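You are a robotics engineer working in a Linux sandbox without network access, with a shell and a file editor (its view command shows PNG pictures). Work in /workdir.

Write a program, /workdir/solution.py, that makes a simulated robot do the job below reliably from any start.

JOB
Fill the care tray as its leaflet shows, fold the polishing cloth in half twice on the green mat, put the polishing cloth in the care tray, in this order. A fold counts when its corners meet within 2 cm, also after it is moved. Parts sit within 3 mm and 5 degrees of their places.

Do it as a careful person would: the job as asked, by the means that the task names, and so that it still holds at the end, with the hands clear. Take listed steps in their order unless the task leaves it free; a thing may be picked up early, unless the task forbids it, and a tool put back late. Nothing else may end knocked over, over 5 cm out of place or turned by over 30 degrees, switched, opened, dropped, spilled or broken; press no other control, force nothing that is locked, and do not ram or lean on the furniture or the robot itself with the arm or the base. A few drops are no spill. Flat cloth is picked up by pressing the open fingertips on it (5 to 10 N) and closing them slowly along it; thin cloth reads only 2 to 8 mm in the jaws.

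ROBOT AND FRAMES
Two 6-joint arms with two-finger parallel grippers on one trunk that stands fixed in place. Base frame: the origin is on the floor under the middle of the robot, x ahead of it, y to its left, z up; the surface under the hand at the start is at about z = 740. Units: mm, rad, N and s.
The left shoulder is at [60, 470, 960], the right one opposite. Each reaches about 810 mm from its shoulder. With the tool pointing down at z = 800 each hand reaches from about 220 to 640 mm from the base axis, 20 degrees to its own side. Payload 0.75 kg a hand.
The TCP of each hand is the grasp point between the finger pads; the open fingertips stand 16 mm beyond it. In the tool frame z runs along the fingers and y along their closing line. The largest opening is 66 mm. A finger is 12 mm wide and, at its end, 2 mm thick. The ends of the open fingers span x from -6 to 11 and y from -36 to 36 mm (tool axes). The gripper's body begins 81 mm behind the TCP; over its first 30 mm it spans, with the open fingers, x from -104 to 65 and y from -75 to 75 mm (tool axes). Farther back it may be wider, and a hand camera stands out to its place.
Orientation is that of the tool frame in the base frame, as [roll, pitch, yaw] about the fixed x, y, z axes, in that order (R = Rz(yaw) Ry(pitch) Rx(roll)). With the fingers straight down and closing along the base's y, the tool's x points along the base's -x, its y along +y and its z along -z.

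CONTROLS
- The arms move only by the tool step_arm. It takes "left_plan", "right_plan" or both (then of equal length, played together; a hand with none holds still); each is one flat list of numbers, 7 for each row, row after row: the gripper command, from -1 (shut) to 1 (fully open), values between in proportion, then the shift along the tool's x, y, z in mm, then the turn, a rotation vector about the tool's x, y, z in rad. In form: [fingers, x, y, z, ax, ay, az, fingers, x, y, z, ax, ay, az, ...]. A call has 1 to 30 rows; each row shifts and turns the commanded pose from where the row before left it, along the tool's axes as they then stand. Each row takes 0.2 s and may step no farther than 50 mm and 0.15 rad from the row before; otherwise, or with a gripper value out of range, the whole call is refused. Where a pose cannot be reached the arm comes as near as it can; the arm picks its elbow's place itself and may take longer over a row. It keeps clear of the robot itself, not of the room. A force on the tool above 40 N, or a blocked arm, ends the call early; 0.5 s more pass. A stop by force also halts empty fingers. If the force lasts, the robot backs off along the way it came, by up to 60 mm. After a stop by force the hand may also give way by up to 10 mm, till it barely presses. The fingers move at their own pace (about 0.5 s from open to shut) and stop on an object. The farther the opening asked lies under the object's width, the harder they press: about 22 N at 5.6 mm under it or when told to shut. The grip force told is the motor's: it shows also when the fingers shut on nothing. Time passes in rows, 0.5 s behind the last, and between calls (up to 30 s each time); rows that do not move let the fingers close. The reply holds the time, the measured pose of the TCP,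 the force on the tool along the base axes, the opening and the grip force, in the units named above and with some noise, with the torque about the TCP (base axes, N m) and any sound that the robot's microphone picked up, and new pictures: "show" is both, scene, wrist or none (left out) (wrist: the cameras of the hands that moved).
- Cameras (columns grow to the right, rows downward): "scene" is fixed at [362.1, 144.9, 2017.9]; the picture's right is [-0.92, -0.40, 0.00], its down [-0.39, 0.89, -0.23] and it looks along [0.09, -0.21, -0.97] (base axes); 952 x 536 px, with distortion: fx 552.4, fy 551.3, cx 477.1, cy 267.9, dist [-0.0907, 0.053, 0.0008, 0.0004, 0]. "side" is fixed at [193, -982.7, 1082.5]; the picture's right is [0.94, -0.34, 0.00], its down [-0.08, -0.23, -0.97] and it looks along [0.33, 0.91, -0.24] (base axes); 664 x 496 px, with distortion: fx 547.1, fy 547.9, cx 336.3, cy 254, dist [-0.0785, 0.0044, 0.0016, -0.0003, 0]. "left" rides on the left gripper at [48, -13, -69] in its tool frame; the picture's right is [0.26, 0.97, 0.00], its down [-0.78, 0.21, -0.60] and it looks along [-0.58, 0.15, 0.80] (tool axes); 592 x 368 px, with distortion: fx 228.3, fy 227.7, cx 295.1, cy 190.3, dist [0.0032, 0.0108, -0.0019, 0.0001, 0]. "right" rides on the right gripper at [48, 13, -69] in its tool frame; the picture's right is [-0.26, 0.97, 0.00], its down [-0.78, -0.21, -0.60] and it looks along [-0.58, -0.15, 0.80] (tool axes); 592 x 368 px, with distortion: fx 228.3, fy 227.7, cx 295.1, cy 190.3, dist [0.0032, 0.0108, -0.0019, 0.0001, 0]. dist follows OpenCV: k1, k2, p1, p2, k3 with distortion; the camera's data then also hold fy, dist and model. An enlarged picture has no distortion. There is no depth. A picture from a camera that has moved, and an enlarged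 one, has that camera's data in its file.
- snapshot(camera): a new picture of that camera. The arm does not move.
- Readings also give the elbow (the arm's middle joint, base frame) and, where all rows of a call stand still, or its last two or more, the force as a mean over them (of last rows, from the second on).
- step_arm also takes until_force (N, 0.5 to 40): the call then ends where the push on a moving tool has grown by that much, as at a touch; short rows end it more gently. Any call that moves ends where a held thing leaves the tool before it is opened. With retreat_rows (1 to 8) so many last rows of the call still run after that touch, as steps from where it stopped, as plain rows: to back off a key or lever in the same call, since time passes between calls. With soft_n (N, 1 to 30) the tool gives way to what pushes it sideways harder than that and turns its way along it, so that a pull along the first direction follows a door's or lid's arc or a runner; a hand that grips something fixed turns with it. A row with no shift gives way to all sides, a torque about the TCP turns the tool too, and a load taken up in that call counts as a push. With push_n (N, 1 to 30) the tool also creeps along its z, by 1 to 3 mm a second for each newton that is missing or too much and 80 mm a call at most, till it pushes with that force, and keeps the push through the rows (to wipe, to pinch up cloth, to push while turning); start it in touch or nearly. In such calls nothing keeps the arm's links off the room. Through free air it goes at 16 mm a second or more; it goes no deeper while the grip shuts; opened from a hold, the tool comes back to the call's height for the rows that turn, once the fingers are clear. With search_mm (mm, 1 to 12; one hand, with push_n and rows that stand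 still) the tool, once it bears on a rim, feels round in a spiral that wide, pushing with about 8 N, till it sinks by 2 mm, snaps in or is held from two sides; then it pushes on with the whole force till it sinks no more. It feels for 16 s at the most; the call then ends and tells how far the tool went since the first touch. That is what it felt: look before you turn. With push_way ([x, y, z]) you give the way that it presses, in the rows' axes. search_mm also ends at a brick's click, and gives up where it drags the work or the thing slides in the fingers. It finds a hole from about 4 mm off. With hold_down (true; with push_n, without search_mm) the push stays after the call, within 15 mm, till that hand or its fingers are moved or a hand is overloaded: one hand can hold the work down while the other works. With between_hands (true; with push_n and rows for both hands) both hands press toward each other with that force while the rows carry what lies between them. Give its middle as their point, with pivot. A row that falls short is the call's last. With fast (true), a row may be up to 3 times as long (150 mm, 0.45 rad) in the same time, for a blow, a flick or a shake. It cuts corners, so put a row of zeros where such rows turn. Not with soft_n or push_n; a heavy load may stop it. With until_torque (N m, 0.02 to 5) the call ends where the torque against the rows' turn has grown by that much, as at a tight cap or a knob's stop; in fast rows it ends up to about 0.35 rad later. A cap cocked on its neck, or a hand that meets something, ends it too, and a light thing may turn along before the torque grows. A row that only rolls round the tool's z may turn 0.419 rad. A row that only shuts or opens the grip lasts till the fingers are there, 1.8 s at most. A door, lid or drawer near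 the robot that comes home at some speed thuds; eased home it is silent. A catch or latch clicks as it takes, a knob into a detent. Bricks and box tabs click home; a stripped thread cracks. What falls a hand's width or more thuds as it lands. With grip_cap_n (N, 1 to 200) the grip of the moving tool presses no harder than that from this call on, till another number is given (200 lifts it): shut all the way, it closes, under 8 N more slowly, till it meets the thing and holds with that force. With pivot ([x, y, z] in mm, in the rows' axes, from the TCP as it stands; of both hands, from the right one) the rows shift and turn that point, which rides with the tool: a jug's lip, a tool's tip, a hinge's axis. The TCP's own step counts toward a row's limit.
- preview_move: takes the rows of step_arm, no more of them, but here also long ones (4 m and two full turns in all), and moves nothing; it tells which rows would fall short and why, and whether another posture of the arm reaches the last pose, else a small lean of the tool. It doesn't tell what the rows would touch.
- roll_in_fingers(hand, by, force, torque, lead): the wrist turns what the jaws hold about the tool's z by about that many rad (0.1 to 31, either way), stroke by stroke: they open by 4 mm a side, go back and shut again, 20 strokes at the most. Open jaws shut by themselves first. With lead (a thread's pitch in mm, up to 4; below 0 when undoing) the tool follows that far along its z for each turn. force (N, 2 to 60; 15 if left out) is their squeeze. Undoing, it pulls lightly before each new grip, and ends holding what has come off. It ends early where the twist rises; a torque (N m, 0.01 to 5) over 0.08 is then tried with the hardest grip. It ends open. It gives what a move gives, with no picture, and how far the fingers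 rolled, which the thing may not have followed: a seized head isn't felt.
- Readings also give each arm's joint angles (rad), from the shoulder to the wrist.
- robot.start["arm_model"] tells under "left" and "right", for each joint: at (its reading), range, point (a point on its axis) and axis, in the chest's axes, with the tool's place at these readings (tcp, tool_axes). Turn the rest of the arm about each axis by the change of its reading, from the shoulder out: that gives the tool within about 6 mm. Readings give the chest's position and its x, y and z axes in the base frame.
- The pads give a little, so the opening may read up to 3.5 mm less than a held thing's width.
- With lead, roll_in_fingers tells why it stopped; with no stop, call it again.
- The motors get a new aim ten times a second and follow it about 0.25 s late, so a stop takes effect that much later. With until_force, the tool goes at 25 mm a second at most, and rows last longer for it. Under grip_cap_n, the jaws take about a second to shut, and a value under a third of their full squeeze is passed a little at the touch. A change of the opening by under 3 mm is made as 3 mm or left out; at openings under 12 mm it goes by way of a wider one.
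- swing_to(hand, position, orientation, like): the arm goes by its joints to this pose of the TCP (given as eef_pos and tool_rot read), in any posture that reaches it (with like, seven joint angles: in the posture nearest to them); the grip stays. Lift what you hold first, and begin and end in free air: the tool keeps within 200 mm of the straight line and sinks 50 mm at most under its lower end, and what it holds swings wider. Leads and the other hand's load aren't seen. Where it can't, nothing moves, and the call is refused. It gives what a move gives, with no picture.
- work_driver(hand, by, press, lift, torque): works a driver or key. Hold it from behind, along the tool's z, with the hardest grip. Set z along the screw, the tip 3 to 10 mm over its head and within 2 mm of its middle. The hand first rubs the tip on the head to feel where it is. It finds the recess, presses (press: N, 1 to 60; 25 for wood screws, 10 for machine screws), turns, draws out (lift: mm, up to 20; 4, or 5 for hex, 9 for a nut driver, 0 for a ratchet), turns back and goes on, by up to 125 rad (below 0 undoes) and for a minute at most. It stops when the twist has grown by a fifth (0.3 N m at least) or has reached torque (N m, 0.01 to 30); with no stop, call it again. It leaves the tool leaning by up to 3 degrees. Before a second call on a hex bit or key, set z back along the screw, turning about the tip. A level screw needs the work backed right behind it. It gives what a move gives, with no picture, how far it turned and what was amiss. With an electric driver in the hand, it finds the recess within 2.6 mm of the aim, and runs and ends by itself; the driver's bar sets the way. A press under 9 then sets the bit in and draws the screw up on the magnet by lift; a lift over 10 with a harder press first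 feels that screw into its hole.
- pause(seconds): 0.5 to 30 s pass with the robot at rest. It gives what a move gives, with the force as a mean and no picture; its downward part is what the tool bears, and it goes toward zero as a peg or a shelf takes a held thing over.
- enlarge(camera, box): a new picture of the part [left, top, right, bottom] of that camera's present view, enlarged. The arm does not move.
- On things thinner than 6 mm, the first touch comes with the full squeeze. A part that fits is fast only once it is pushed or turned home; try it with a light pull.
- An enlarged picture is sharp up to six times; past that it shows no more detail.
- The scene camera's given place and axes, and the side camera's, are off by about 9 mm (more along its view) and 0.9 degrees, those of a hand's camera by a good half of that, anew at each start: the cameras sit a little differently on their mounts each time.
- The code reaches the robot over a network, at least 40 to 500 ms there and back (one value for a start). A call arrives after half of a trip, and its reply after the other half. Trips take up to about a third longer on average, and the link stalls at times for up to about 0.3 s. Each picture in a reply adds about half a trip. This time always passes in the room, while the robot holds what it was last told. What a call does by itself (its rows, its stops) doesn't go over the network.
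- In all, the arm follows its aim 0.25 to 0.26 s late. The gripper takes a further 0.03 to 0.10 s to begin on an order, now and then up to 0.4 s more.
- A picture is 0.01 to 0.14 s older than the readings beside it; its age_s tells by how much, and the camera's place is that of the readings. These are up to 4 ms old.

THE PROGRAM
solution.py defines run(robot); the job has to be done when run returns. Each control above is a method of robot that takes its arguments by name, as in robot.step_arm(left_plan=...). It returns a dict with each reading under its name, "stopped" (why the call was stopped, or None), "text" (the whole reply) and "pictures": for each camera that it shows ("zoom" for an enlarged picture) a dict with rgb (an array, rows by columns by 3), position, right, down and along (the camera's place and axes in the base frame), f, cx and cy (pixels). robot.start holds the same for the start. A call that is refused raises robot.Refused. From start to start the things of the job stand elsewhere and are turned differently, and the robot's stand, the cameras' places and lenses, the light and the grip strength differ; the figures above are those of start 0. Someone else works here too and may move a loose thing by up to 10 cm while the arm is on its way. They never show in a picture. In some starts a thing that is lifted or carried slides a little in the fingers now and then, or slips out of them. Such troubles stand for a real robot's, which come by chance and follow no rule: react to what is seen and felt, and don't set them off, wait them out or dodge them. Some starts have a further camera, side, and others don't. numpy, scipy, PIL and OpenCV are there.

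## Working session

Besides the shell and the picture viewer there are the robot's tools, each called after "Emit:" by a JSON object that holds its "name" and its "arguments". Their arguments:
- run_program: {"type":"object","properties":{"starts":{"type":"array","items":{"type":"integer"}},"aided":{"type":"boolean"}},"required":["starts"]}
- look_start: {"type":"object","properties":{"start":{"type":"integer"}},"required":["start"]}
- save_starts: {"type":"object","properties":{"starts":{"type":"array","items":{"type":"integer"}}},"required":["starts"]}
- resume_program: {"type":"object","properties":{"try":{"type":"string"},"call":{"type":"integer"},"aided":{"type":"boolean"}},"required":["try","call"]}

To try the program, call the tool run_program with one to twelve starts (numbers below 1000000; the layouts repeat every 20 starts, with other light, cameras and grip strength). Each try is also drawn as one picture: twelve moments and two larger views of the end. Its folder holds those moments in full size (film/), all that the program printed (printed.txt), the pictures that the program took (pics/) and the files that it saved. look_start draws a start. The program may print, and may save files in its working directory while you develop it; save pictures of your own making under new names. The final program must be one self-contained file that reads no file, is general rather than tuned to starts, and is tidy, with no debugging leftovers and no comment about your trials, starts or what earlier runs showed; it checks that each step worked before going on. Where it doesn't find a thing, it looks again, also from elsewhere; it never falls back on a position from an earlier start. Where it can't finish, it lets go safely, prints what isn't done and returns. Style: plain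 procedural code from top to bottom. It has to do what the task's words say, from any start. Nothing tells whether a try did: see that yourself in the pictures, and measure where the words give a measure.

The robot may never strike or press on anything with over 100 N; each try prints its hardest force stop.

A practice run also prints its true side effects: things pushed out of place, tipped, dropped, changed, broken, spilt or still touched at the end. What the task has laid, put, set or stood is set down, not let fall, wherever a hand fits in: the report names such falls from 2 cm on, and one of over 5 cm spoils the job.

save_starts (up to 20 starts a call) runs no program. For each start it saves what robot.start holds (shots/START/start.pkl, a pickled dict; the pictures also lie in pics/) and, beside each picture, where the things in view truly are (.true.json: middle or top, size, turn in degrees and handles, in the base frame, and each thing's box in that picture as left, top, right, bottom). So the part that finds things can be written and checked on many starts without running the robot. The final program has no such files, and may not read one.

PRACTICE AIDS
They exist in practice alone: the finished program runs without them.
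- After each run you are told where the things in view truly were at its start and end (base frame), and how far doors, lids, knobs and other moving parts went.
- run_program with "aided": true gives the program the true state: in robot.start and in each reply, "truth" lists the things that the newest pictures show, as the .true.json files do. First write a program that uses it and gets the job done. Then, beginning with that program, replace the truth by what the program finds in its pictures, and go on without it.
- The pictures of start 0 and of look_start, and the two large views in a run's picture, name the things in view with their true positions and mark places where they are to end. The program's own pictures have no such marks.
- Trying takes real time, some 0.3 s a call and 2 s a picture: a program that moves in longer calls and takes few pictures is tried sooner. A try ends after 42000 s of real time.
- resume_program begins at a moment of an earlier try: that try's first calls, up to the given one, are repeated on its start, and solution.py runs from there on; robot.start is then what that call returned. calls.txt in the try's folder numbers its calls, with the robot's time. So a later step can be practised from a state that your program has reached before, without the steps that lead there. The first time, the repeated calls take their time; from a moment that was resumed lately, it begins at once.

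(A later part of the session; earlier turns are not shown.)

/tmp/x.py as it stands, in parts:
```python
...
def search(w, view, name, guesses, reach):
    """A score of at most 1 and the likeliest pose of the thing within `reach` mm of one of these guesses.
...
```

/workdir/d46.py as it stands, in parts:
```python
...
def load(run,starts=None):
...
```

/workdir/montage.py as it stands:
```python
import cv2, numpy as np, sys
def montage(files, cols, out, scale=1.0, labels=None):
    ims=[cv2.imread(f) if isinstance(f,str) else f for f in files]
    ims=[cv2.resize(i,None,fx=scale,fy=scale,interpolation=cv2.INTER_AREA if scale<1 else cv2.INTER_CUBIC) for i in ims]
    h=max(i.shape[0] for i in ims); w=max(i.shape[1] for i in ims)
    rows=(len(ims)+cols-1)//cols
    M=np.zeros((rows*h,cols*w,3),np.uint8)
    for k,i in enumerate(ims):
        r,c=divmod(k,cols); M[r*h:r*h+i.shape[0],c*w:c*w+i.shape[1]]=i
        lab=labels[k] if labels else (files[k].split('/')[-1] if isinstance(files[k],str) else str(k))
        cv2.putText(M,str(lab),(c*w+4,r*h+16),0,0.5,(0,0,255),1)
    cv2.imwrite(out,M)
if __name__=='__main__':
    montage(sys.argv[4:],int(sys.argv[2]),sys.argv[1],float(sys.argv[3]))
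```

Emit:
{"name": "run_program", "arguments": {"starts": [601,602,603,604,605,606,607,608,609,610,611,612]}}

```text
start 601: the program ran to its end; ended at 1123 s after 476 calls; force stops 0; side effects: none; picture: runs/126_start601/film.png
truly, at the start (base frame, mm): polish tin middle [390.0, 226.0, 758.0], turned -56.0 degrees; oil bottle middle [627.0, 172.0, 784.0], turned 140.0 degrees; wax brush middle [643.0, 236.0, 781.0], turned -105.0 degrees; beech touch up pen middle [500.0, 170.0, 792.0], turned -90.0 degrees; white touch up pen middle [500.0, 250.0, 792.0], turned -90.0 degrees; beech filler stick middle [301.0, 187.0, 770.0], turned 121.0 degrees; white filler stick middle [412.0, 150.0, 770.0], turned -106.0 degrees; polishing cloth middle [482.0, -29.0, 744.0], its own corners [[330.0, 98.0, 743.0], [348.0, -179.0, 743.0], [633.0, -147.0, 743.0], [618.0, 108.0, 743.0]], 94% lying open; green mat top [470.0, -65.0, 742.0], turned -90.0 degrees; care tray top [526.0, -370.0, 744.0], turned -90.0 degrees; care tray middle [470.0, -370.0, 755.0], turned -90.0 degrees; small drawer box middle [570.0, 530.0, 762.0], turned -90.0 degrees
truly, at the end (base frame, mm): polish tin middle [347.0, -304.0, 764.0], turned -86.0 degrees; oil bottle middle [395.0, -350.0, 790.0], turned 68.0 degrees; wax brush middle [331.0, -365.0, 787.0], turned 151.0 degrees; beech touch up pen middle [399.0, -405.0, 794.0], turned -122.0 degrees; white touch up pen middle [399.0, -451.0, 794.0], turned -117.0 degrees; beech filler stick middle [344.0, -407.0, 776.0], turned 90.0 degrees; white filler stick middle [344.0, -451.0, 776.0], turned -91.0 degrees; polishing cloth middle [384.0, -68.0, 747.0], its own corners [[514.0, -54.0, 743.0], [402.0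, -156.0, 744.0], [458.0, -96.0, 743.0], [401.0, -106.0, 747.0]], 32% lying open; green mat top [470.0, -65.0, 742.0], turned -90.0 degrees; care tray top [525.0, -371.0, 744.0], turned -90.0 degrees; riser side middle [365.0, -680.0, 780.0], turned 90.0 degrees; riser divider middle [435.0, -680.0, 780.0], turned 90.0 degrees; riser side middle [505.0, -680.0, 780.0], turned 90.0 degrees; care tray middle [469.0, -371.0, 755.0], turned -90.0 degrees; small drawer box middle [570.0, 530.0, 762.0], turned -90.0 degrees
Trying again: the left hand may hold only the upper layer.
Trying again: the right hand did not get the cloth.
Trying again: the right hand did not get the cloth.
Trying again: the right hand did not get the cloth.
Trying again: a layer of the cloth slid out of the right hand.
Stopped: the cloth is rumpled instead of in the tray. Not done: putting it in the tray.

start 602: the program ran to its end; ended at 747 s after 356 calls; force stops 0; side effects: none; picture: runs/126_start602/film.png
truly, at the start (base frame, mm): polish tin middle [659.0, 257.0, 758.0], turned -84.0 degrees; oil bottle middle [431.0, 317.0, 784.0], turned -110.0 degrees; wax brush middle [576.0, 201.0, 781.0], turned 81.0 degrees; beech touch up pen middle [500.0, 220.0, 792.0], turned -90.0 degrees; white touch up pen middle [500.0, 300.0, 792.0], turned -90.0 degrees; beech filler stick middle [585.0, 294.0, 770.0], turned -67.0 degrees; white filler stick middle [360.0, 213.0, 770.0], turned 85.0 degrees; polishing cloth middle [479.0, -26.0, 745.0], its own corners [[321.0, 93.0, 743.0], [353.0, -183.0, 743.0], [636.0, -136.0, 743.0], [608.0, 118.0, 743.0]], 94% lying open; green mat top [470.0, -15.0, 742.0], turned -90.0 degrees; care tray top [526.0, -320.0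, 744.0], turned -90.0 degrees; small drawer box middle [570.0, 580.0, 762.0], turned -90.0 degrees; care tray middle [470.0, -320.0, 755.0], turned -90.0 degrees
truly, at the end (base frame, mm): polish tin middle [347.0, -255.0, 764.0], turned -135.0 degrees; oil bottle middle [395.0, -301.0, 790.0], turned -174.0 degrees; wax brush middle [331.0, -315.0, 787.0], turned 47.0 degrees; beech touch up pen middle [399.0, -356.0, 794.0], turned -151.0 degrees; white touch up pen middle [398.0, -401.0, 794.0], turned -129.0 degrees; beech filler stick middle [344.0, -357.0, 776.0], turned -90.0 degrees; white filler stick middle [344.0, -401.0, 776.0], turned 89.0 degrees; polishing cloth middle [526.0, -344.0, 748.0], its own corners [[592.0, -406.0, 753.0], [599.0, -410.0, 746.0], [596.0, -412.0, 747.0], [590.0, -412.0, 752.0]], 27% lying open; green mat top [470.0, -15.0, 742.0], turned -90.0 degrees; care tray top [525.0, -321.0, 744.0], turned -90.0 degrees; riser side middle [365.0, -630.0, 780.0], turned 90.0 degrees; riser divider middle [435.0, -630.0, 780.0], turned 90.0 degrees; riser side middle [505.0, -630.0, 780.0], turned 90.0 degrees; care tray middle [469.0, -321.0, 755.0], turned -90.0 degrees; small drawer box middle [570.0, 580.0, 762.0], turned -90.0 degrees
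The parts and the folded cloth are in the tray.

start 603: the program ran to its end; ended at 702 s after 346 calls; force stops 0; side effects: none; picture: runs/126_start603/film.png
truly, at the start (base frame, mm): polish tin middle [368.0, 330.0, 758.0], turned -145.0 degrees; oil bottle middle [591.0, 291.0, 784.0], turned 178.0 degrees; wax brush middle [396.0, 414.0, 781.0], turned 82.0 degrees; beech touch up pen middle [500.0, 270.0, 792.0], turned -90.0 degrees; white touch up pen middle [500.0, 350.0, 792.0], turned -90.0 degrees; beech filler stick middle [426.0, 256.0, 770.0], turned -60.0 degrees; white filler stick middle [314.0, 255.0, 770.0], turned 44.0 degrees; polishing cloth middle [479.0, 44.0, 744.0], its own corners [[339.0, 185.0, 743.0], [331.0, -93.0, 743.0], [618.0, -88.0, 743.0], [627.0, 168.0, 743.0]], 94% lying open; green mat top [470.0, 35.0, 742.0], turned -90.0 degrees; care tray top [526.0, -270.0, 744.0], turned -90.0 degrees; care tray middle [470.0, -270.0, 755.0], turned -90.0 degrees; small drawer box middle [570.0, 630.0, 762.0], turned -90.0 degrees
truly, at the end (base frame, mm): polish tin middle [347.0, -204.0, 764.0], turned 162.0 degrees; oil bottle middle [397.0, -249.0, 790.0], turned 123.0 degrees; wax brush middle [331.0, -266.0, 787.0], turned 4.0 degrees; beech touch up pen middle [400.0, -306.0, 794.0], turned -147.0 degrees; white touch up pen middle [399.0, -350.0, 794.0], turned -130.0 degrees; beech filler stick middle [344.0, -306.0, 776.0], turned -90.0 degrees; white filler stick middle [345.0, -350.0, 776.0], turned 90.0 degrees; polishing cloth middle [525.0, -293.0, 749.0], its own corners [[582.0, -362.0, 760.0], [564.0, -369.0, 745.0], [577.0, -369.0, 762.0], [579.0, -368.0, 764.0]], 26% lying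 open; green mat top [470.0, 35.0, 742.0], turned -90.0 degrees; care tray top [526.0, -270.0, 744.0], turned -90.0 degrees; riser side middle [365.0, -580.0, 780.0], turned 90.0 degrees; riser divider middle [435.0, -580.0, 780.0], turned 90.0 degrees; riser side middle [505.0, -580.0, 780.0], turned 90.0 degrees; small drawer box middle [570.0, 630.0, 762.0], turned -90.0 degrees; care tray middle [470.0, -270.0, 755.0], turned -90.0 degrees
The parts and the folded cloth are in the tray.

start 604: the program ran to its end; ended at 701 s after 345 calls; force stops 0; side effects: none; picture: runs/126_start604/film.png
truly, at the start (base frame, mm): polish tin middle [411.0, 281.0, 758.0], turned -16.0 degrees; oil bottle middle [305.0, 205.0, 784.0], turned 141.0 degrees; wax brush middle [626.0, 303.0, 781.0], turned -102.0 degrees; beech touch up pen middle [500.0, 220.0, 792.0], turned -90.0 degrees; white touch up pen middle [500.0, 300.0, 792.0], turned -90.0 degrees; beech filler stick middle [534.0, 290.0, 770.0], turned -53.0 degrees; white filler stick middle [345.0, 358.0, 770.0], turned 68.0 degrees; polishing cloth middle [478.0, -18.0, 744.0], its own corners [[334.0, 118.0, 743.0], [335.0, -160.0, 743.0], [622.0, -145.0, 743.0], [622.0, 111.0, 743.0]], 94% lying open; green mat top [470.0, -15.0, 742.0], turned -90.0 degrees; care tray top [526.0, -320.0, 744.0], turned -90.0 degrees; care tray middle [470.0, -320.0, 755.0], turned -90.0 degrees
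truly, at the end (base frame, mm): polish tin middle [348.0, -253.0, 764.0], turned -67.0 degrees; oil bottle middle [397.0, -299.0, 790.0], turned 107.0 degrees; wax brush middle [332.0, -316.0, 787.0], turned 168.0 degrees; beech touch up pen middle [401.0, -354.0, 794.0], turned -129.0 degrees; white touch up pen middle [400.0, -401.0, 794.0], turned -146.0 degrees; beech filler stick middle [345.0, -356.0, 776.0], turned -90.0 degrees; white filler stick middle [346.0, -399.0, 776.0], turned 90.0 degrees; polishing cloth middle [519.0, -338.0, 748.0], its own corners [[579.0, -406.0, 751.0], [577.0, -413.0, 745.0], [577.0, -415.0, 747.0], [576.0, -412.0, 749.0]], 26% lying open; green mat top [470.0, -15.0, 742.0], turned -90.0 degrees; care tray top [526.0, -320.0, 744.0], turned -90.0 degrees; riser side middle [365.0, -630.0, 780.0], turned 90.0 degrees; riser divider middle [435.0, -630.0, 780.0], turned 90.0 degrees; riser side middle [505.0, -630.0, 780.0], turned 90.0 degrees; small drawer box middle [570.0, 580.0, 762.0], turned -90.0 degrees; care tray middle [470.0, -320.0, 755.0], turned -90.0 degrees
The parts and the folded cloth are in the tray.

start 605: the program ran to its end; ended at 790 s after 343 calls; force stops 0; side effects: none; picture: runs/126_start605/film.png
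truly, at the start (base frame, mm): polish tin middle [612.0, 318.0, 758.0], turned -7.0 degrees; oil bottle middle [294.0, 393.0, 784.0], turned -30.0 degrees; wax brush middle [376.0, 254.0, 781.0], turned -67.0 degrees; beech touch up pen middle [450.0, 220.0, 792.0], turned -90.0 degrees; white touch up pen middle [450.0, 300.0, 792.0], turned -90.0 degrees; beech filler stick middle [528.0, 281.0, 770.0], turned -44.0 degrees; white filler stick middle [427.0, 367.0, 770.0], turned -178.0 degrees; polishing cloth middle [425.0, -5.0, 744.0], its own corners [[283.0, 133.0, 743.0], [280.0, -144.0, 743.0], [566.0, -134.0, 743.0], [571.0, 121.0, 743.0]], 93% lying open; green mat top [420.0, -15.0, 742.0], turned -90.0 degrees; care tray top [476.0, -320.0, 744.0], turned -90.0 degrees; care tray middle [420.0, -320.0, 755.0], turned -90.0 degrees
truly, at the end (base frame, mm): polish tin middle [298.0, -255.0, 764.0], turned -66.0 degrees; oil bottle middle [346.0, -301.0, 790.0], turned -137.0 degrees; wax brush middle [282.0, -315.0, 787.0], turned -163.0 degrees; beech touch up pen middle [350.0, -355.0, 794.0], turned -135.0 degrees; white touch up pen middle [349.0, -401.0, 794.0], turned -131.0 degrees; beech filler stick middle [294.0, -357.0, 776.0], turned -90.0 degrees; white filler stick middle [295.0, -401.0, 776.0], turned 88.0 degrees; polishing cloth middle [474.0, -342.0, 748.0], its own corners [[541.0, -406.0, 752.0], [540.0, -412.0, 746.0], [536.0, -415.0, 747.0], [540.0, -412.0, 750.0]], 27% lying open; green mat top [420.0, -15.0, 742.0], turned -90.0 degrees; care tray top [476.0, -320.0, 744.0], turned -90.0 degrees; riser side middle [315.0, -630.0, 780.0], turned 90.0 degrees; riser divider middle [385.0, -630.0, 780.0], turned 90.0 degrees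; riser side middle [455.0, -630.0, 780.0], turned 90.0 degrees; small drawer box middle [520.0, 580.0, 762.0], turned -90.0 degrees; care tray middle [420.0, -320.0, 755.0], turned -90.0 degrees; riser back middle [615.0, -710.0, 780.0], turned -90.0 degrees
The parts and the folded cloth are in the tray.

start 606: the program ran to its end; ended at 883 s after 385 calls; force stops 0; side effects: none; picture: runs/126_start606/film.png
truly, at the start (base frame, mm): polish tin middle [363.0, 207.0, 758.0], turned -30.0 degrees; oil bottle middle [640.0, 255.0, 784.0], turned -147.0 degrees; wax brush middle [442.0, 289.0, 781.0], turned -4.0 degrees; beech touch up pen middle [500.0, 220.0, 792.0], turned -90.0 degrees; white touch up pen middle [500.0, 300.0, 792.0], turned -90.0 degrees; beech filler stick middle [389.0, 285.0, 770.0], turned 134.0 degrees; white filler stick middle [299.0, 235.0, 770.0], turned 4.0 degrees; polishing cloth middle [462.0, 0.0, 744.0], its own corners [[311.0, 129.0, 743.0], [326.0, -149.0, 743.0], [612.0, -120.0, 743.0], [599.0, 136.0, 743.0]], 94% lying open; green mat top [470.0, -15.0, 742.0], turned -90.0 degrees; care tray top [526.0, -320.0, 744.0], turned -90.0 degrees; care tray middle [470.0, -320.0, 755.0], turned -90.0 degrees
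truly, at the end (base frame, mm): polish tin middle [347.0, -256.0, 764.0], turned -77.0 degrees; oil bottle middle [395.0, -302.0, 790.0], turned 134.0 degrees; wax brush middle [331.0, -317.0, 787.0], turned -106.0 degrees; beech touch up pen middle [399.0, -356.0, 794.0], turned -143.0 degrees; white touch up pen middle [399.0, -401.0, 794.0], turned -124.0 degrees; beech filler stick middle [344.0, -356.0, 776.0], turned 90.0 degrees; white filler stick middle [343.0, -400.0, 776.0], turned 89.0 degrees; polishing cloth middle [521.0, -342.0, 748.0], its own corners [[590.0, -401.0, 752.0], [595.0, -406.0, 746.0], [593.0, -408.0, 746.0], [590.0, -406.0, 751.0]], 27% lying open; green mat top [470.0, -15.0, 742.0], turned -90.0 degrees; care tray top [525.0, -322.0, 744.0], turned -90.0 degrees; riser side middle [365.0, -630.0, 780.0], turned 90.0 degrees; riser divider middle [435.0, -630.0, 780.0], turned 90.0 degrees; riser side middle [505.0, -630.0, 780.0], turned 90.0 degrees; care tray middle [469.0, -322.0, 755.0], turned -90.0 degrees; small drawer box middle [570.0, 580.0, 762.0], turned -90.0 degrees
Trying again: the polish tin slipped out of the left hand.
The parts and the folded cloth are in the tray.

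start 607: the program ran to its end; ended at 760 s after 373 calls; force stops 0; side effects: none; picture: runs/126_start607/film.png
truly, at the start (base frame, mm): polish tin middle [297.0, 352.0, 758.0], turned -122.0 degrees; oil bottle middle [494.0, 353.0, 784.0], turned -66.0 degrees; wax brush middle [673.0, 273.0, 781.0], turned -173.0 degrees; beech touch up pen middle [450.0, 270.0, 792.0], turned -90.0 degrees; white touch up pen middle [450.0, 350.0, 792.0], turned -90.0 degrees; beech filler stick middle [375.0, 408.0, 770.0], turned 78.0 degrees; white filler stick middle [295.0, 229.0, 770.0], turned 102.0 degrees; polishing cloth middle [425.0, 51.0, 744.0], its own corners [[266.0, 169.0, 743.0], [299.0, -106.0, 743.0], [582.0, -58.0, 743.0], [553.0, 196.0, 743.0]], 94% lying open; green mat top [420.0, 35.0, 742.0], turned -90.0 degrees; care tray top [476.0, -270.0, 744.0], turned -90.0 degrees; care tray middle [420.0, -270.0, 755.0], turned -90.0 degrees
truly, at the end (base frame, mm): polish tin middle [297.0, -205.0, 764.0], turned 160.0 degrees; oil bottle middle [345.0, -251.0, 790.0], turned -119.0 degrees; wax brush middle [284.0, -267.0, 787.0], turned 75.0 degrees; beech touch up pen middle [351.0, -306.0, 794.0], turned -144.0 degrees; white touch up pen middle [350.0, -351.0, 794.0], turned -132.0 degrees; beech filler stick middle [294.0, -307.0, 776.0], turned 90.0 degrees; white filler stick middle [295.0, -351.0, 776.0], turned 89.0 degrees; polishing cloth middle [476.0, -287.0, 749.0], its own corners [[543.0, -326.0, 754.0], [545.0, -363.0, 745.0], [544.0, -364.0, 746.0], [540.0, -352.0, 751.0]], 26% lying open; green mat top [420.0, 35.0, 742.0], turned -90.0 degrees; care tray top [476.0, -270.0, 744.0], turned -90.0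 degrees; riser side middle [315.0, -580.0, 780.0], turned 90.0 degrees; riser divider middle [385.0, -580.0, 780.0], turned 90.0 degrees; riser side middle [455.0, -580.0, 780.0], turned 90.0 degrees; small drawer box middle [520.0, 630.0, 762.0], turned -90.0 degrees; care tray middle [420.0, -270.0, 755.0], turned -90.0 degrees; riser back middle [615.0, -660.0, 780.0], turned -90.0 degrees
Trying again: the left hand may hold only the upper layer.
The parts and the folded cloth are in the tray.

start 608: the program ran to its end; ended at 778 s after 368 calls; force stops 0; side effects: none; picture: runs/126_start608/film.png
truly, at the start (base frame, mm): polish tin middle [384.0, 371.0, 758.0], turned 94.0 degrees; oil bottle middle [541.0, 319.0, 784.0], turned -16.0 degrees; wax brush middle [461.0, 475.0, 781.0], turned 172.0 degrees; beech touch up pen middle [500.0, 320.0, 792.0], turned -90.0 degrees; white touch up pen middle [500.0, 400.0, 792.0], turned -90.0 degrees; beech filler stick middle [667.0, 292.0, 770.0], turned 77.0 degrees; white filler stick middle [645.0, 460.0, 770.0], turned -85.0 degrees; polishing cloth middle [481.0, 89.0, 744.0], its own corners [[327.0, 214.0, 743.0], [349.0, -63.0, 743.0], [634.0, -27.0, 743.0], [615.0, 228.0, 743.0]], 94% lying open; green mat top [470.0, 85.0, 742.0], turned -90.0 degrees; care tray top [526.0, -220.0, 744.0], turned -90.0 degrees; care tray middle [470.0, -220.0, 755.0], turned -90.0 degrees
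truly, at the end (base frame, mm): polish tin middle [347.0, -156.0, 764.0], turned 7.0 degrees; oil bottle middle [395.0, -200.0, 790.0], turned -80.0 degrees; wax brush middle [331.0, -217.0, 787.0], turned 69.0 degrees; beech touch up pen middle [400.0, -256.0, 794.0], turned -125.0 degrees; white touch up pen middle [399.0, -300.0, 794.0], turned -154.0 degrees; beech filler stick middle [345.0, -257.0, 776.0], turned 90.0 degrees; white filler stick middle [345.0, -300.0, 776.0], turned -90.0 degrees; polishing cloth middle [523.0, -244.0, 748.0], its own corners [[592.0, -305.0, 751.0], [594.0, -312.0, 745.0], [593.0, -313.0, 746.0], [590.0, -311.0, 749.0]], 27% lying open; green mat top [470.0, 85.0, 742.0], turned -90.0 degrees; care tray top [525.0, -220.0, 744.0], turned -90.0 degrees; riser side middle [365.0, -530.0, 780.0], turned 90.0 degrees; riser divider middle [435.0, -530.0, 780.0], turned 90.0 degrees; riser side middle [505.0, -530.0, 780.0], turned 90.0 degrees; small drawer box middle [570.0, 680.0, 762.0], turned -90.0 degrees
Trying again: the polish tin is not where it was.
The parts and the folded cloth are in the tray.

start 609: the program ran to its end; ended at 790 s after 358 calls; force stops 0; side effects: none; picture: runs/126_start609/film.png
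truly, at the start (base frame, mm): polish tin middle [462.0, 392.0, 758.0], turned 62.0 degrees; oil bottle middle [323.0, 239.0, 784.0], turned -144.0 degrees; wax brush middle [681.0, 169.0, 781.0], turned -97.0 degrees; beech touch up pen middle [500.0, 220.0, 792.0], turned -90.0 degrees; white touch up pen middle [500.0, 300.0, 792.0], turned -90.0 degrees; beech filler stick middle [340.0, 292.0, 770.0], turned 137.0 degrees; white filler stick middle [430.0, 268.0, 770.0], turned -160.0 degrees; polishing cloth middle [475.0, -32.0, 744.0], its own corners [[315.0, 85.0, 743.0], [351.0, -191.0, 743.0], [633.0, -140.0, 743.0], [602.0, 114.0, 743.0]], 94% lying open; green mat top [470.0, -15.0, 742.0], turned -90.0 degrees; care tray top [526.0, -320.0, 744.0], turned -90.0 degrees; care tray middle [470.0, -320.0, 755.0], turned -90.0 degrees
truly, at the end (base frame, mm): polish tin middle [348.0, -255.0, 764.0], turned 2.0 degrees; oil bottle middle [396.0, -301.0, 790.0], turned -136.0 degrees; wax brush middle [332.0, -317.0, 787.0], turned -145.0 degrees; beech touch up pen middle [401.0, -356.0, 794.0], turned -140.0 degrees; white touch up pen middle [400.0, -399.0, 794.0], turned -137.0 degrees; beech filler stick middle [345.0, -357.0, 776.0], turned 90.0 degrees; white filler stick middle [345.0, -400.0, 776.0], turned -91.0 degrees; polishing cloth middle [527.0, -340.0, 748.0], its own corners [[592.0, -404.0, 752.0], [598.0, -407.0, 745.0], [597.0, -409.0, 746.0], [592.0, -409.0, 750.0]], 26% lying open; green mat top [470.0, -15.0, 742.0], turned -90.0 degrees; care tray top [526.0, -320.0, 744.0], turned -90.0 degrees; riser side middle [365.0, -630.0, 780.0], turned 90.0 degrees; riser divider middle [435.0, -630.0, 780.0], turned 90.0 degrees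; riser side middle [505.0, -630.0, 780.0], turned 90.0 degrees; care tray middle [470.0, -320.0, 755.0], turned -90.0 degrees; small drawer box middle [570.0, 580.0, 762.0], turned -90.0 degrees
Trying again: the white stick does not sit in its hole.
The parts and the folded cloth are in the tray.

start 610: the program ran to its end; ended at 698 s after 348 calls; force stops 0; side effects: none; picture: runs/126_start610/film.png
truly, at the start (base frame, mm): polish tin middle [328.0, 380.0, 758.0], turned -175.0 degrees; oil bottle middle [584.0, 407.0, 784.0], turned 143.0 degrees; wax brush middle [694.0, 265.0, 781.0], turned 14.0 degrees; beech touch up pen middle [500.0, 270.0, 792.0], turned -90.0 degrees; white touch up pen middle [500.0, 350.0, 792.0], turned -90.0 degrees; beech filler stick middle [383.0, 291.0, 770.0], turned -90.0 degrees; white filler stick middle [324.0, 458.0, 770.0], turned 32.0 degrees; polishing cloth middle [482.0, 60.0, 744.0], its own corners [[338.0, 196.0, 743.0], [339.0, -82.0, 743.0], [625.0, -67.0, 743.0], [626.0, 188.0, 743.0]], 95% lying open; green mat top [470.0, 35.0, 742.0], turned -90.0 degrees; care tray top [526.0, -270.0, 744.0], turned -90.0 degrees; care tray middle [470.0, -270.0, 755.0], turned -90.0 degrees; small drawer box middle [570.0, 630.0, 762.0], turned -90.0 degrees
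truly, at the end (base frame, mm): polish tin middle [347.0, -205.0, 764.0], turned 156.0 degrees; oil bottle middle [396.0, -251.0, 790.0], turned 74.0 degrees; wax brush middle [333.0, -265.0, 787.0], turned -88.0 degrees; beech touch up pen middle [400.0, -306.0, 794.0], turned -134.0 degrees; white touch up pen middle [399.0, -351.0, 794.0], turned -125.0 degrees; beech filler stick middle [345.0, -306.0, 776.0], turned -88.0 degrees; white filler stick middle [345.0, -351.0, 776.0], turned -91.0 degrees; polishing cloth middle [524.0, -285.0, 748.0], its own corners [[583.0, -354.0, 752.0], [583.0, -356.0, 745.0], [583.0, -360.0, 747.0], [581.0, -359.0, 750.0]], 26% lying open; green mat top [470.0, 35.0, 742.0], turned -90.0 degrees; care tray top [526.0, -270.0, 744.0], turned -90.0 degrees; riser side middle [365.0, -580.0, 780.0], turned 90.0 degrees; riser divider middle [435.0, -580.0, 780.0], turned 90.0 degrees; riser side middle [505.0, -580.0, 780.0], turned 90.0 degrees; small drawer box middle [570.0, 630.0, 762.0], turned -90.0 degrees; care tray middle [470.0, -270.0, 755.0], turned -90.0 degrees
The parts and the folded cloth are in the tray.

start 611: the program ran to its end; ended at 692 s after 341 calls; force stops 0; side effects: none; picture: runs/126_start611/film.png
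truly, at the start (base frame, mm): polish tin middle [316.0, 386.0, 758.0], turned 70.0 degrees; oil bottle middle [511.0, 368.0, 784.0], turned 174.0 degrees; wax brush middle [648.0, 268.0, 781.0], turned -154.0 degrees; beech touch up pen middle [500.0, 220.0, 792.0], turned -90.0 degrees; white touch up pen middle [500.0, 300.0, 792.0], turned -90.0 degrees; beech filler stick middle [367.0, 216.0, 770.0], turned 123.0 degrees; white filler stick middle [295.0, 227.0, 770.0], turned -24.0 degrees; polishing cloth middle [469.0, -30.0, 744.0], its own corners [[320.0, 100.0, 743.0], [332.0, -177.0, 743.0], [617.0, -151.0, 743.0], [608.0, 104.0, 743.0]], 94% lying open; green mat top [470.0, -15.0, 742.0], turned -90.0 degrees; care tray top [526.0, -320.0, 744.0], turned -90.0 degrees; care tray middle [470.0, -320.0, 755.0], turned -90.0 degrees
truly, at the end (base frame, mm): polish tin middle [349.0, -254.0, 764.0], turned -17.0 degrees; oil bottle middle [396.0, -300.0, 790.0], turned 94.0 degrees; wax brush middle [333.0, -317.0, 787.0], turned 109.0 degrees; beech touch up pen middle [401.0, -356.0, 794.0], turned -133.0 degrees; white touch up pen middle [399.0, -401.0, 794.0], turned -134.0 degrees; beech filler stick middle [345.0, -357.0, 776.0], turned 91.0 degrees; white filler stick middle [346.0, -400.0, 776.0], turned -90.0 degrees; polishing cloth middle [526.0, -338.0, 748.0], its own corners [[592.0, -400.0, 753.0], [594.0, -406.0, 745.0], [593.0, -408.0, 746.0], [590.0, -405.0, 751.0]], 27% lying open; green mat top [470.0, -15.0, 742.0], turned -90.0 degrees; care tray top [526.0, -320.0, 744.0], turned -90.0 degrees; riser side middle [365.0, -630.0, 780.0], turned 90.0 degrees; riser divider middle [435.0, -630.0, 780.0], turned 90.0 degrees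; riser side middle [505.0, -630.0, 780.0], turned 90.0 degrees; care tray middle [470.0, -320.0, 755.0], turned -90.0 degrees; small drawer box middle [570.0, 580.0, 762.0], turned -90.0 degrees
The parts and the folded cloth are in the tray.

start 612: the program ran to its end; ended at 703 s after 350 calls; force stops 0; side effects: none; picture: runs/126_start612/film.png
truly, at the start (base frame, mm): polish tin middle [421.0, 244.0, 758.0], turned 155.0 degrees; oil bottle middle [331.0, 229.0, 784.0], turned -67.0 degrees; wax brush middle [479.0, 377.0, 781.0], turned -111.0 degrees; beech touch up pen middle [500.0, 220.0, 792.0], turned -90.0 degrees; white touch up pen middle [500.0, 300.0, 792.0], turned -90.0 degrees; beech filler stick middle [665.0, 277.0, 770.0], turned -81.0 degrees; white filler stick middle [698.0, 192.0, 770.0], turned -148.0 degrees; polishing cloth middle [475.0, -19.0, 744.0], its own corners [[323.0, 108.0, 743.0], [340.0, -169.0, 743.0], [626.0, -137.0, 743.0], [611.0, 118.0, 743.0]], 94% lying open; green mat top [470.0, -15.0, 742.0], turned -90.0 degrees; care tray top [526.0, -320.0, 744.0], turned -90.0 degrees; care tray middle [470.0, -320.0, 755.0], turned -90.0 degrees; small drawer box middle [570.0, 580.0, 762.0], turned -90.0 degrees
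truly, at the end (base frame, mm): polish tin middle [348.0, -255.0, 764.0], turned 114.0 degrees; oil bottle middle [396.0, -301.0, 790.0], turned -98.0 degrees; wax brush middle [332.0, -316.0, 787.0], turned 156.0 degrees; beech touch up pen middle [400.0, -356.0, 794.0], turned -126.0 degrees; white touch up pen middle [400.0, -401.0, 794.0], turned -117.0 degrees; beech filler stick middle [345.0, -356.0, 776.0], turned -89.0 degrees; white filler stick middle [345.0, -400.0, 776.0], turned 90.0 degrees; polishing cloth middle [528.0, -338.0, 748.0], its own corners [[593.0, -396.0, 752.0], [595.0, -406.0, 745.0], [595.0, -409.0, 747.0], [592.0, -411.0, 751.0]], 27% lying open; green mat top [470.0, -15.0, 742.0], turned -90.0 degrees; care tray top [526.0, -320.0, 744.0], turned -90.0 degrees; riser side middle [365.0, -630.0, 780.0], turned 90.0 degrees; riser divider middle [435.0, -630.0, 780.0], turned 90.0 degrees; riser side middle [505.0, -630.0, 780.0], turned 90.0 degrees; care tray middle [470.0, -320.0, 755.0], turned -90.0 degrees; small drawer box middle [570.0, 580.0, 762.0], turned -90.0 degrees
The parts and the folded cloth are in the tray.
```

```bash
cd /workdir; cat mkck.py; ls runs/126_start607; ls runs/126_start607/pics | tail -30 | tr '\n' ' '; tail -100 runs/126_start607/calls.txt | head -12 | cut -c1-250
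```

```text
# mkck.py RUN_START call : replay a run offline up to that call and save the world as ckpt_at.pkl
import pickle,sys,numpy as np,cv2
d=sys.argv[1]; src=open(f'runs/{d}/solution.py').read(); G={}; exec(src[:src.index('_begin, _persist')],G)
L=pickle.load(open(f'runs/{d}/log.pkl','rb'))
K=int(sys.argv[2]) if sys.argv[2].isdigit() else max(i for i,(n,kw,r) in enumerate(L) if n=='step_arm' and len(kw.get('right_plan',[]))==28 and abs(kw['right_plan'][-7]-(64/66-1))<1e-6)-2
def unpack(r):
    r=dict(r); r['pictures']={c:dict(p,rgb=cv2.imdecode(p['png'],1)[:,:,::-1]) for c,p in r['pictures'].items()}; return r
class Done(BaseException): pass
W=[]
class R:
    Refused=type('Refused',(Exception,),{}); start=unpack(L[0][2]); log=[0]
    def __getattr__(s,n):
        def f(**kw):
            k=len(s.log)
            if k>K:
                w=dict(vars(W[0])); w.pop('robot'); w.pop('reading'); w['calls0']=K; w['true_mat']=next(t['top'] for t in L[0][2]['truth'] if t['name']=='green mat'); w['step_no']=0
                pickle.dump(w,open(f'runs/{d}/ckpt_at.pkl','wb')); print(d,'saved at',K); sys.stdout.flush(); import os; os._exit(0)
            assert L[k][0]==n,(k,n,L[k][0]); s.log.append(0); return unpack(L[k][2])
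        return f
for n in ('note','_state','_close','_judge'): G[n]=lambda *a:''
G['_hang']=lambda w:w.robot.enlarge()
b=G['begin']; G['begin']=lambda r:(W.append(b(r)),W[0])[1]
G['run'](R())
calls.txt
film
film.png
pics
printed.txt
solution.py
356_zoom.json 356_zoom.png 358_zoom.json 358_zoom.png 377_zoom.json 377_zoom.png 382_scene.json 382_scene.png 383_zoom.json 383_zoom.png 384_scene.json 384_scene.png 385_zoom.json 385_zoom.png 387_zoom.json 387_zoom.png 389_scene.json 389_scene.png 390_zoom.json 390_zoom.png 391_zoom.json 391_zoom.png 393_zoom.json 393_zoom.png 410_zoom.json 410_zoom.png 416_scene.json 416_scene.png 417_zoom.json 417_zoom.png 274 541.8 s step_arm
275 544.2 s step_arm
276 545.9 s step_arm
277 551.2 s step_arm
278 552.8 s step_arm
279 556.4 s step_arm
280 561.4 s step_arm
281 562.2 s step_arm
282 564.3 s step_arm
283 567.6 s step_arm
284 572.1 s step_arm
285 576.6 s step_arm
```

```bash
cd /workdir && for s in 601 607; do ls runs/126_start$s/pics | grep png | tail -62 | sed 's/.png//' | tr '\n' ' '; echo; echo; done; python3 -c "
import json;print(json.load(open('runs/126_start607/pics/356_zoom.json')))"
```

```text
247_zoom 249_zoom 255_zoom 263_zoom 268_zoom 271_zoom 274_zoom 277_zoom 278_zoom 279_zoom 281_zoom 286_zoom 294_zoom 299_zoom 302_zoom 305_zoom 308_zoom 309_zoom 310_scene 311_zoom 314_zoom 339_scene 340_zoom 341_scene 342_zoom 344_zoom 367_scene 368_zoom 370_zoom 389_zoom 394_scene 395_zoom 396_scene 397_zoom 399_zoom 407_scene 408_zoom 410_zoom 417_scene 418_zoom 420_zoom 428_scene 429_zoom 431_zoom 433_scene 434_zoom 435_zoom 437_zoom 452_scene 453_zoom 454_zoom 456_zoom 476_scene 477_zoom 478_zoom 480_zoom 499_scene 500_zoom 501_zoom 503_zoom 526_scene 527_zoom 

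169_zoom 170_zoom 171_zoom 173_zoom 179_zoom 187_zoom 193_zoom 196_zoom 199_zoom 201_zoom 202_zoom 203_zoom 206_zoom 211_zoom 220_zoom 226_zoom 229_zoom 232_zoom 234_zoom 235_zoom 236_zoom 238_zoom 244_zoom 252_zoom 257_zoom 260_zoom 263_zoom 266_zoom 267_zoom 268_zoom 270_zoom 275_zoom 283_zoom 288_zoom 291_zoom 295_zoom 297_zoom 298_zoom 299_scene 300_zoom 303_zoom 327_scene 328_zoom 329_scene 330_zoom 332_zoom 355_scene 356_zoom 358_zoom 377_zoom 382_scene 383_zoom 384_scene 385_zoom 387_zoom 389_scene 390_zoom 391_zoom 393_zoom 410_zoom 416_scene 417_zoom 

{'position': [724.6, -251.8, 2109.0], 'right': [0.5284, 0.849, 0.0], 'down': [0.8008, -0.4984, -0.3321], 'along': [-0.2819, 0.1755, -0.9432], 'f': 2312.4, 'cx': 380.9, 'cy': 265.5, 'age_s': 0.029}
```

```bash
cd /workdir && python3 - <<'EOF'
import cv2
from montage import montage
ims=[];lab=[]
for s,ks in ((601,[340,368,389,395,399]),(607,[328,356,377,383,387])):
    for k in ks:
        im=cv2.imread(f'runs/126_start{s}/pics/{k}_zoom.png'); sc=min(380/im.shape[1],300/im.shape[0]); ims.append(cv2.resize(im,None,fx=sc,fy=sc,interpolation=cv2.INTER_AREA)); lab.append(f'{s} {k}')
montage(ims,5,'v/a.png',labels=lab)
EOF
```

```text
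(no output)
```

View /workdir/v/a.png

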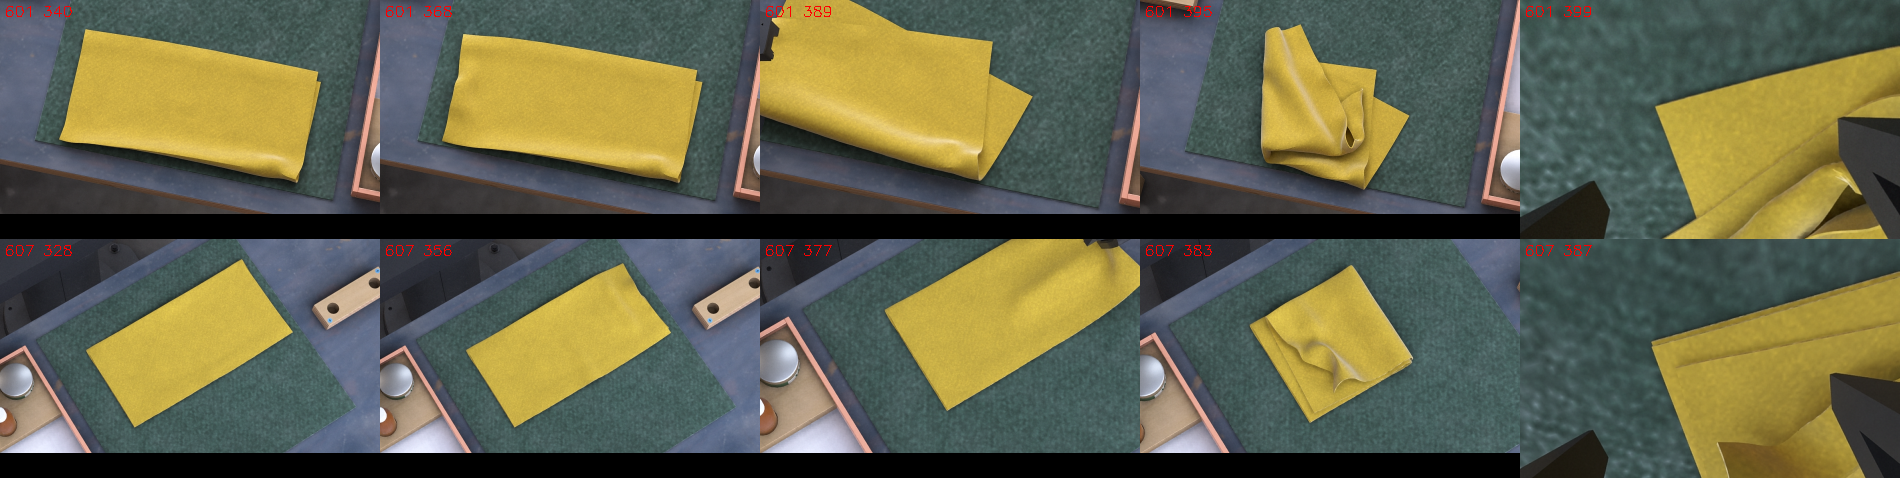

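```bash
cd /workdir
cat > d109.py <<'EOF'
import glob,re,sys,numpy as np
R=[]
for d in sorted(glob.glob('runs/*_start*')):
    if d[5:8]<'075': continue
    try: t=open(d+'/notes.txt').read()
    except: continue
    m=re.search(r'cloth (\[\[.*\]\]) area (\d+)\nFOLD1 gaps (\d+) (\d+) (\[.*?\]) (\[.*?\]) top (\S+)',t)
    if not m or 'plan [' not in t[:m.start()]: continue
    C=np.array(eval(m[1])); a0=re.findall(r'area (\d+)',t[:m.start()])[-1]
    dep=np.linalg.norm(C[[0,1]]-C[[3,2]],axis=1); wid=np.linalg.norm(C[[0,3]]-C[[1,2]],axis=1)
    l=re.findall(r'lifted (\S+)|(did not get)',t[m.end():].split('FOLD2')[0])
    R.append((int(m[2]),max(int(m[3]),int(m[4])),f"{d[5:8]}_{d[-3:]} flat {a0} area {m[2]} depth {dep.round()} width {wid.round()} gaps {m[5]} {m[6]} top {m[7]} l {[a or 'no' for a,b in l]}",dep,wid,eval(m[5])[1],l,d))
good=[r for r in R if r[1]<=5]; A=np.array([r[0] for r in good]); print(len(R),'good',len(good),'area',A.mean().round(1),A.std().round(1),np.sort(A)[:8],np.sort(A)[-4:])
D=np.array([np.r_[r[3],r[4]] for r in good]); print(D.mean(0).round(1),D.std(0).round(1),D.min(0).round(),D.max(0).round())
for r in sorted(R,key=lambda r:-r[1]):
    if r[1]>5: print(r[2])
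import collections
print('stepwise runs: dy -> first grips',sorted((r[5],r[6][0][0] or 'no') for r in R if r[7][5:8]>='116' and r[6]))
EOF
python3 d109.py
```

```text
145 good 139 area 418.5 2.3 [411 412 413 413 413 414 414 414] [422 422 423 424]
[142.9 141.9 286.9 287.2] [1.  1.  1.5 1.5] [140. 140. 280. 283.] [145. 144. 291. 291.]
085_184 flat 777 area 412 depth [138. 141.] width [285. 285.] gaps [-26, 9, 0] [2, 6, -1] top 767.0 l ['4.3']
121_541 flat 767 area 403 depth [136. 141.] width [284. 285.] gaps [-24, 9, 0] [1, 9, -2] top 769.0 l ['2.6', '2.6']
082_171 flat 774 area 415 depth [142. 134.] width [284. 289.] gaps [-2, -8, -2] [-23, -7, 1] top 763.0 l ['3.3']
076_125 flat 776 area 403 depth [138. 141.] width [285. 285.] gaps [-22, 6, 0] [1, 5, -2] top 768.0 l ['4.1']
121_547 flat 770 area 401 depth [125. 143.] width [285. 297.] gaps [10, -11, -7] [0, -11, -2] top 760.0 l ['2.4', '3.7']
082_179 flat 773 area 419 depth [142. 143.] width [287. 287.] gaps [-6, 2, -1] [-1, -2, -2] top 751.0 l ['3.8']
stepwise runs: dy -> first grips [(-11, '2.4'), (-2, '4.1'), (-2, '4.2'), (-2, '4.6'), (-2, '4.8'), (-1, '4.6'), (-1, '4.6'), (-1, '4.8'), (-1, '4.9'), (-1, '4.9'), (-1, '4.9'), (-1, '5.1'), (-1, '6.5'), (0, '4.3'), (0, '4.5'), (0, '4.5'), (0, '4.5'), (0, '4.7'), (0, '4.8'), (0, '4.8'), (0, '4.8'), (0, '4.8'), (0, '4.9'), (0, '5.1'), (0, '5.2'), (0, '5.4'), (0, '6.7'), (0, 'no'), (1, '4.5'), (1, '4.8'), (1, '4.9'), (1, '5.2'), (1, '6.2'), (2, '4.8'), (2, '5.3'), (9, '2.6')]
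```

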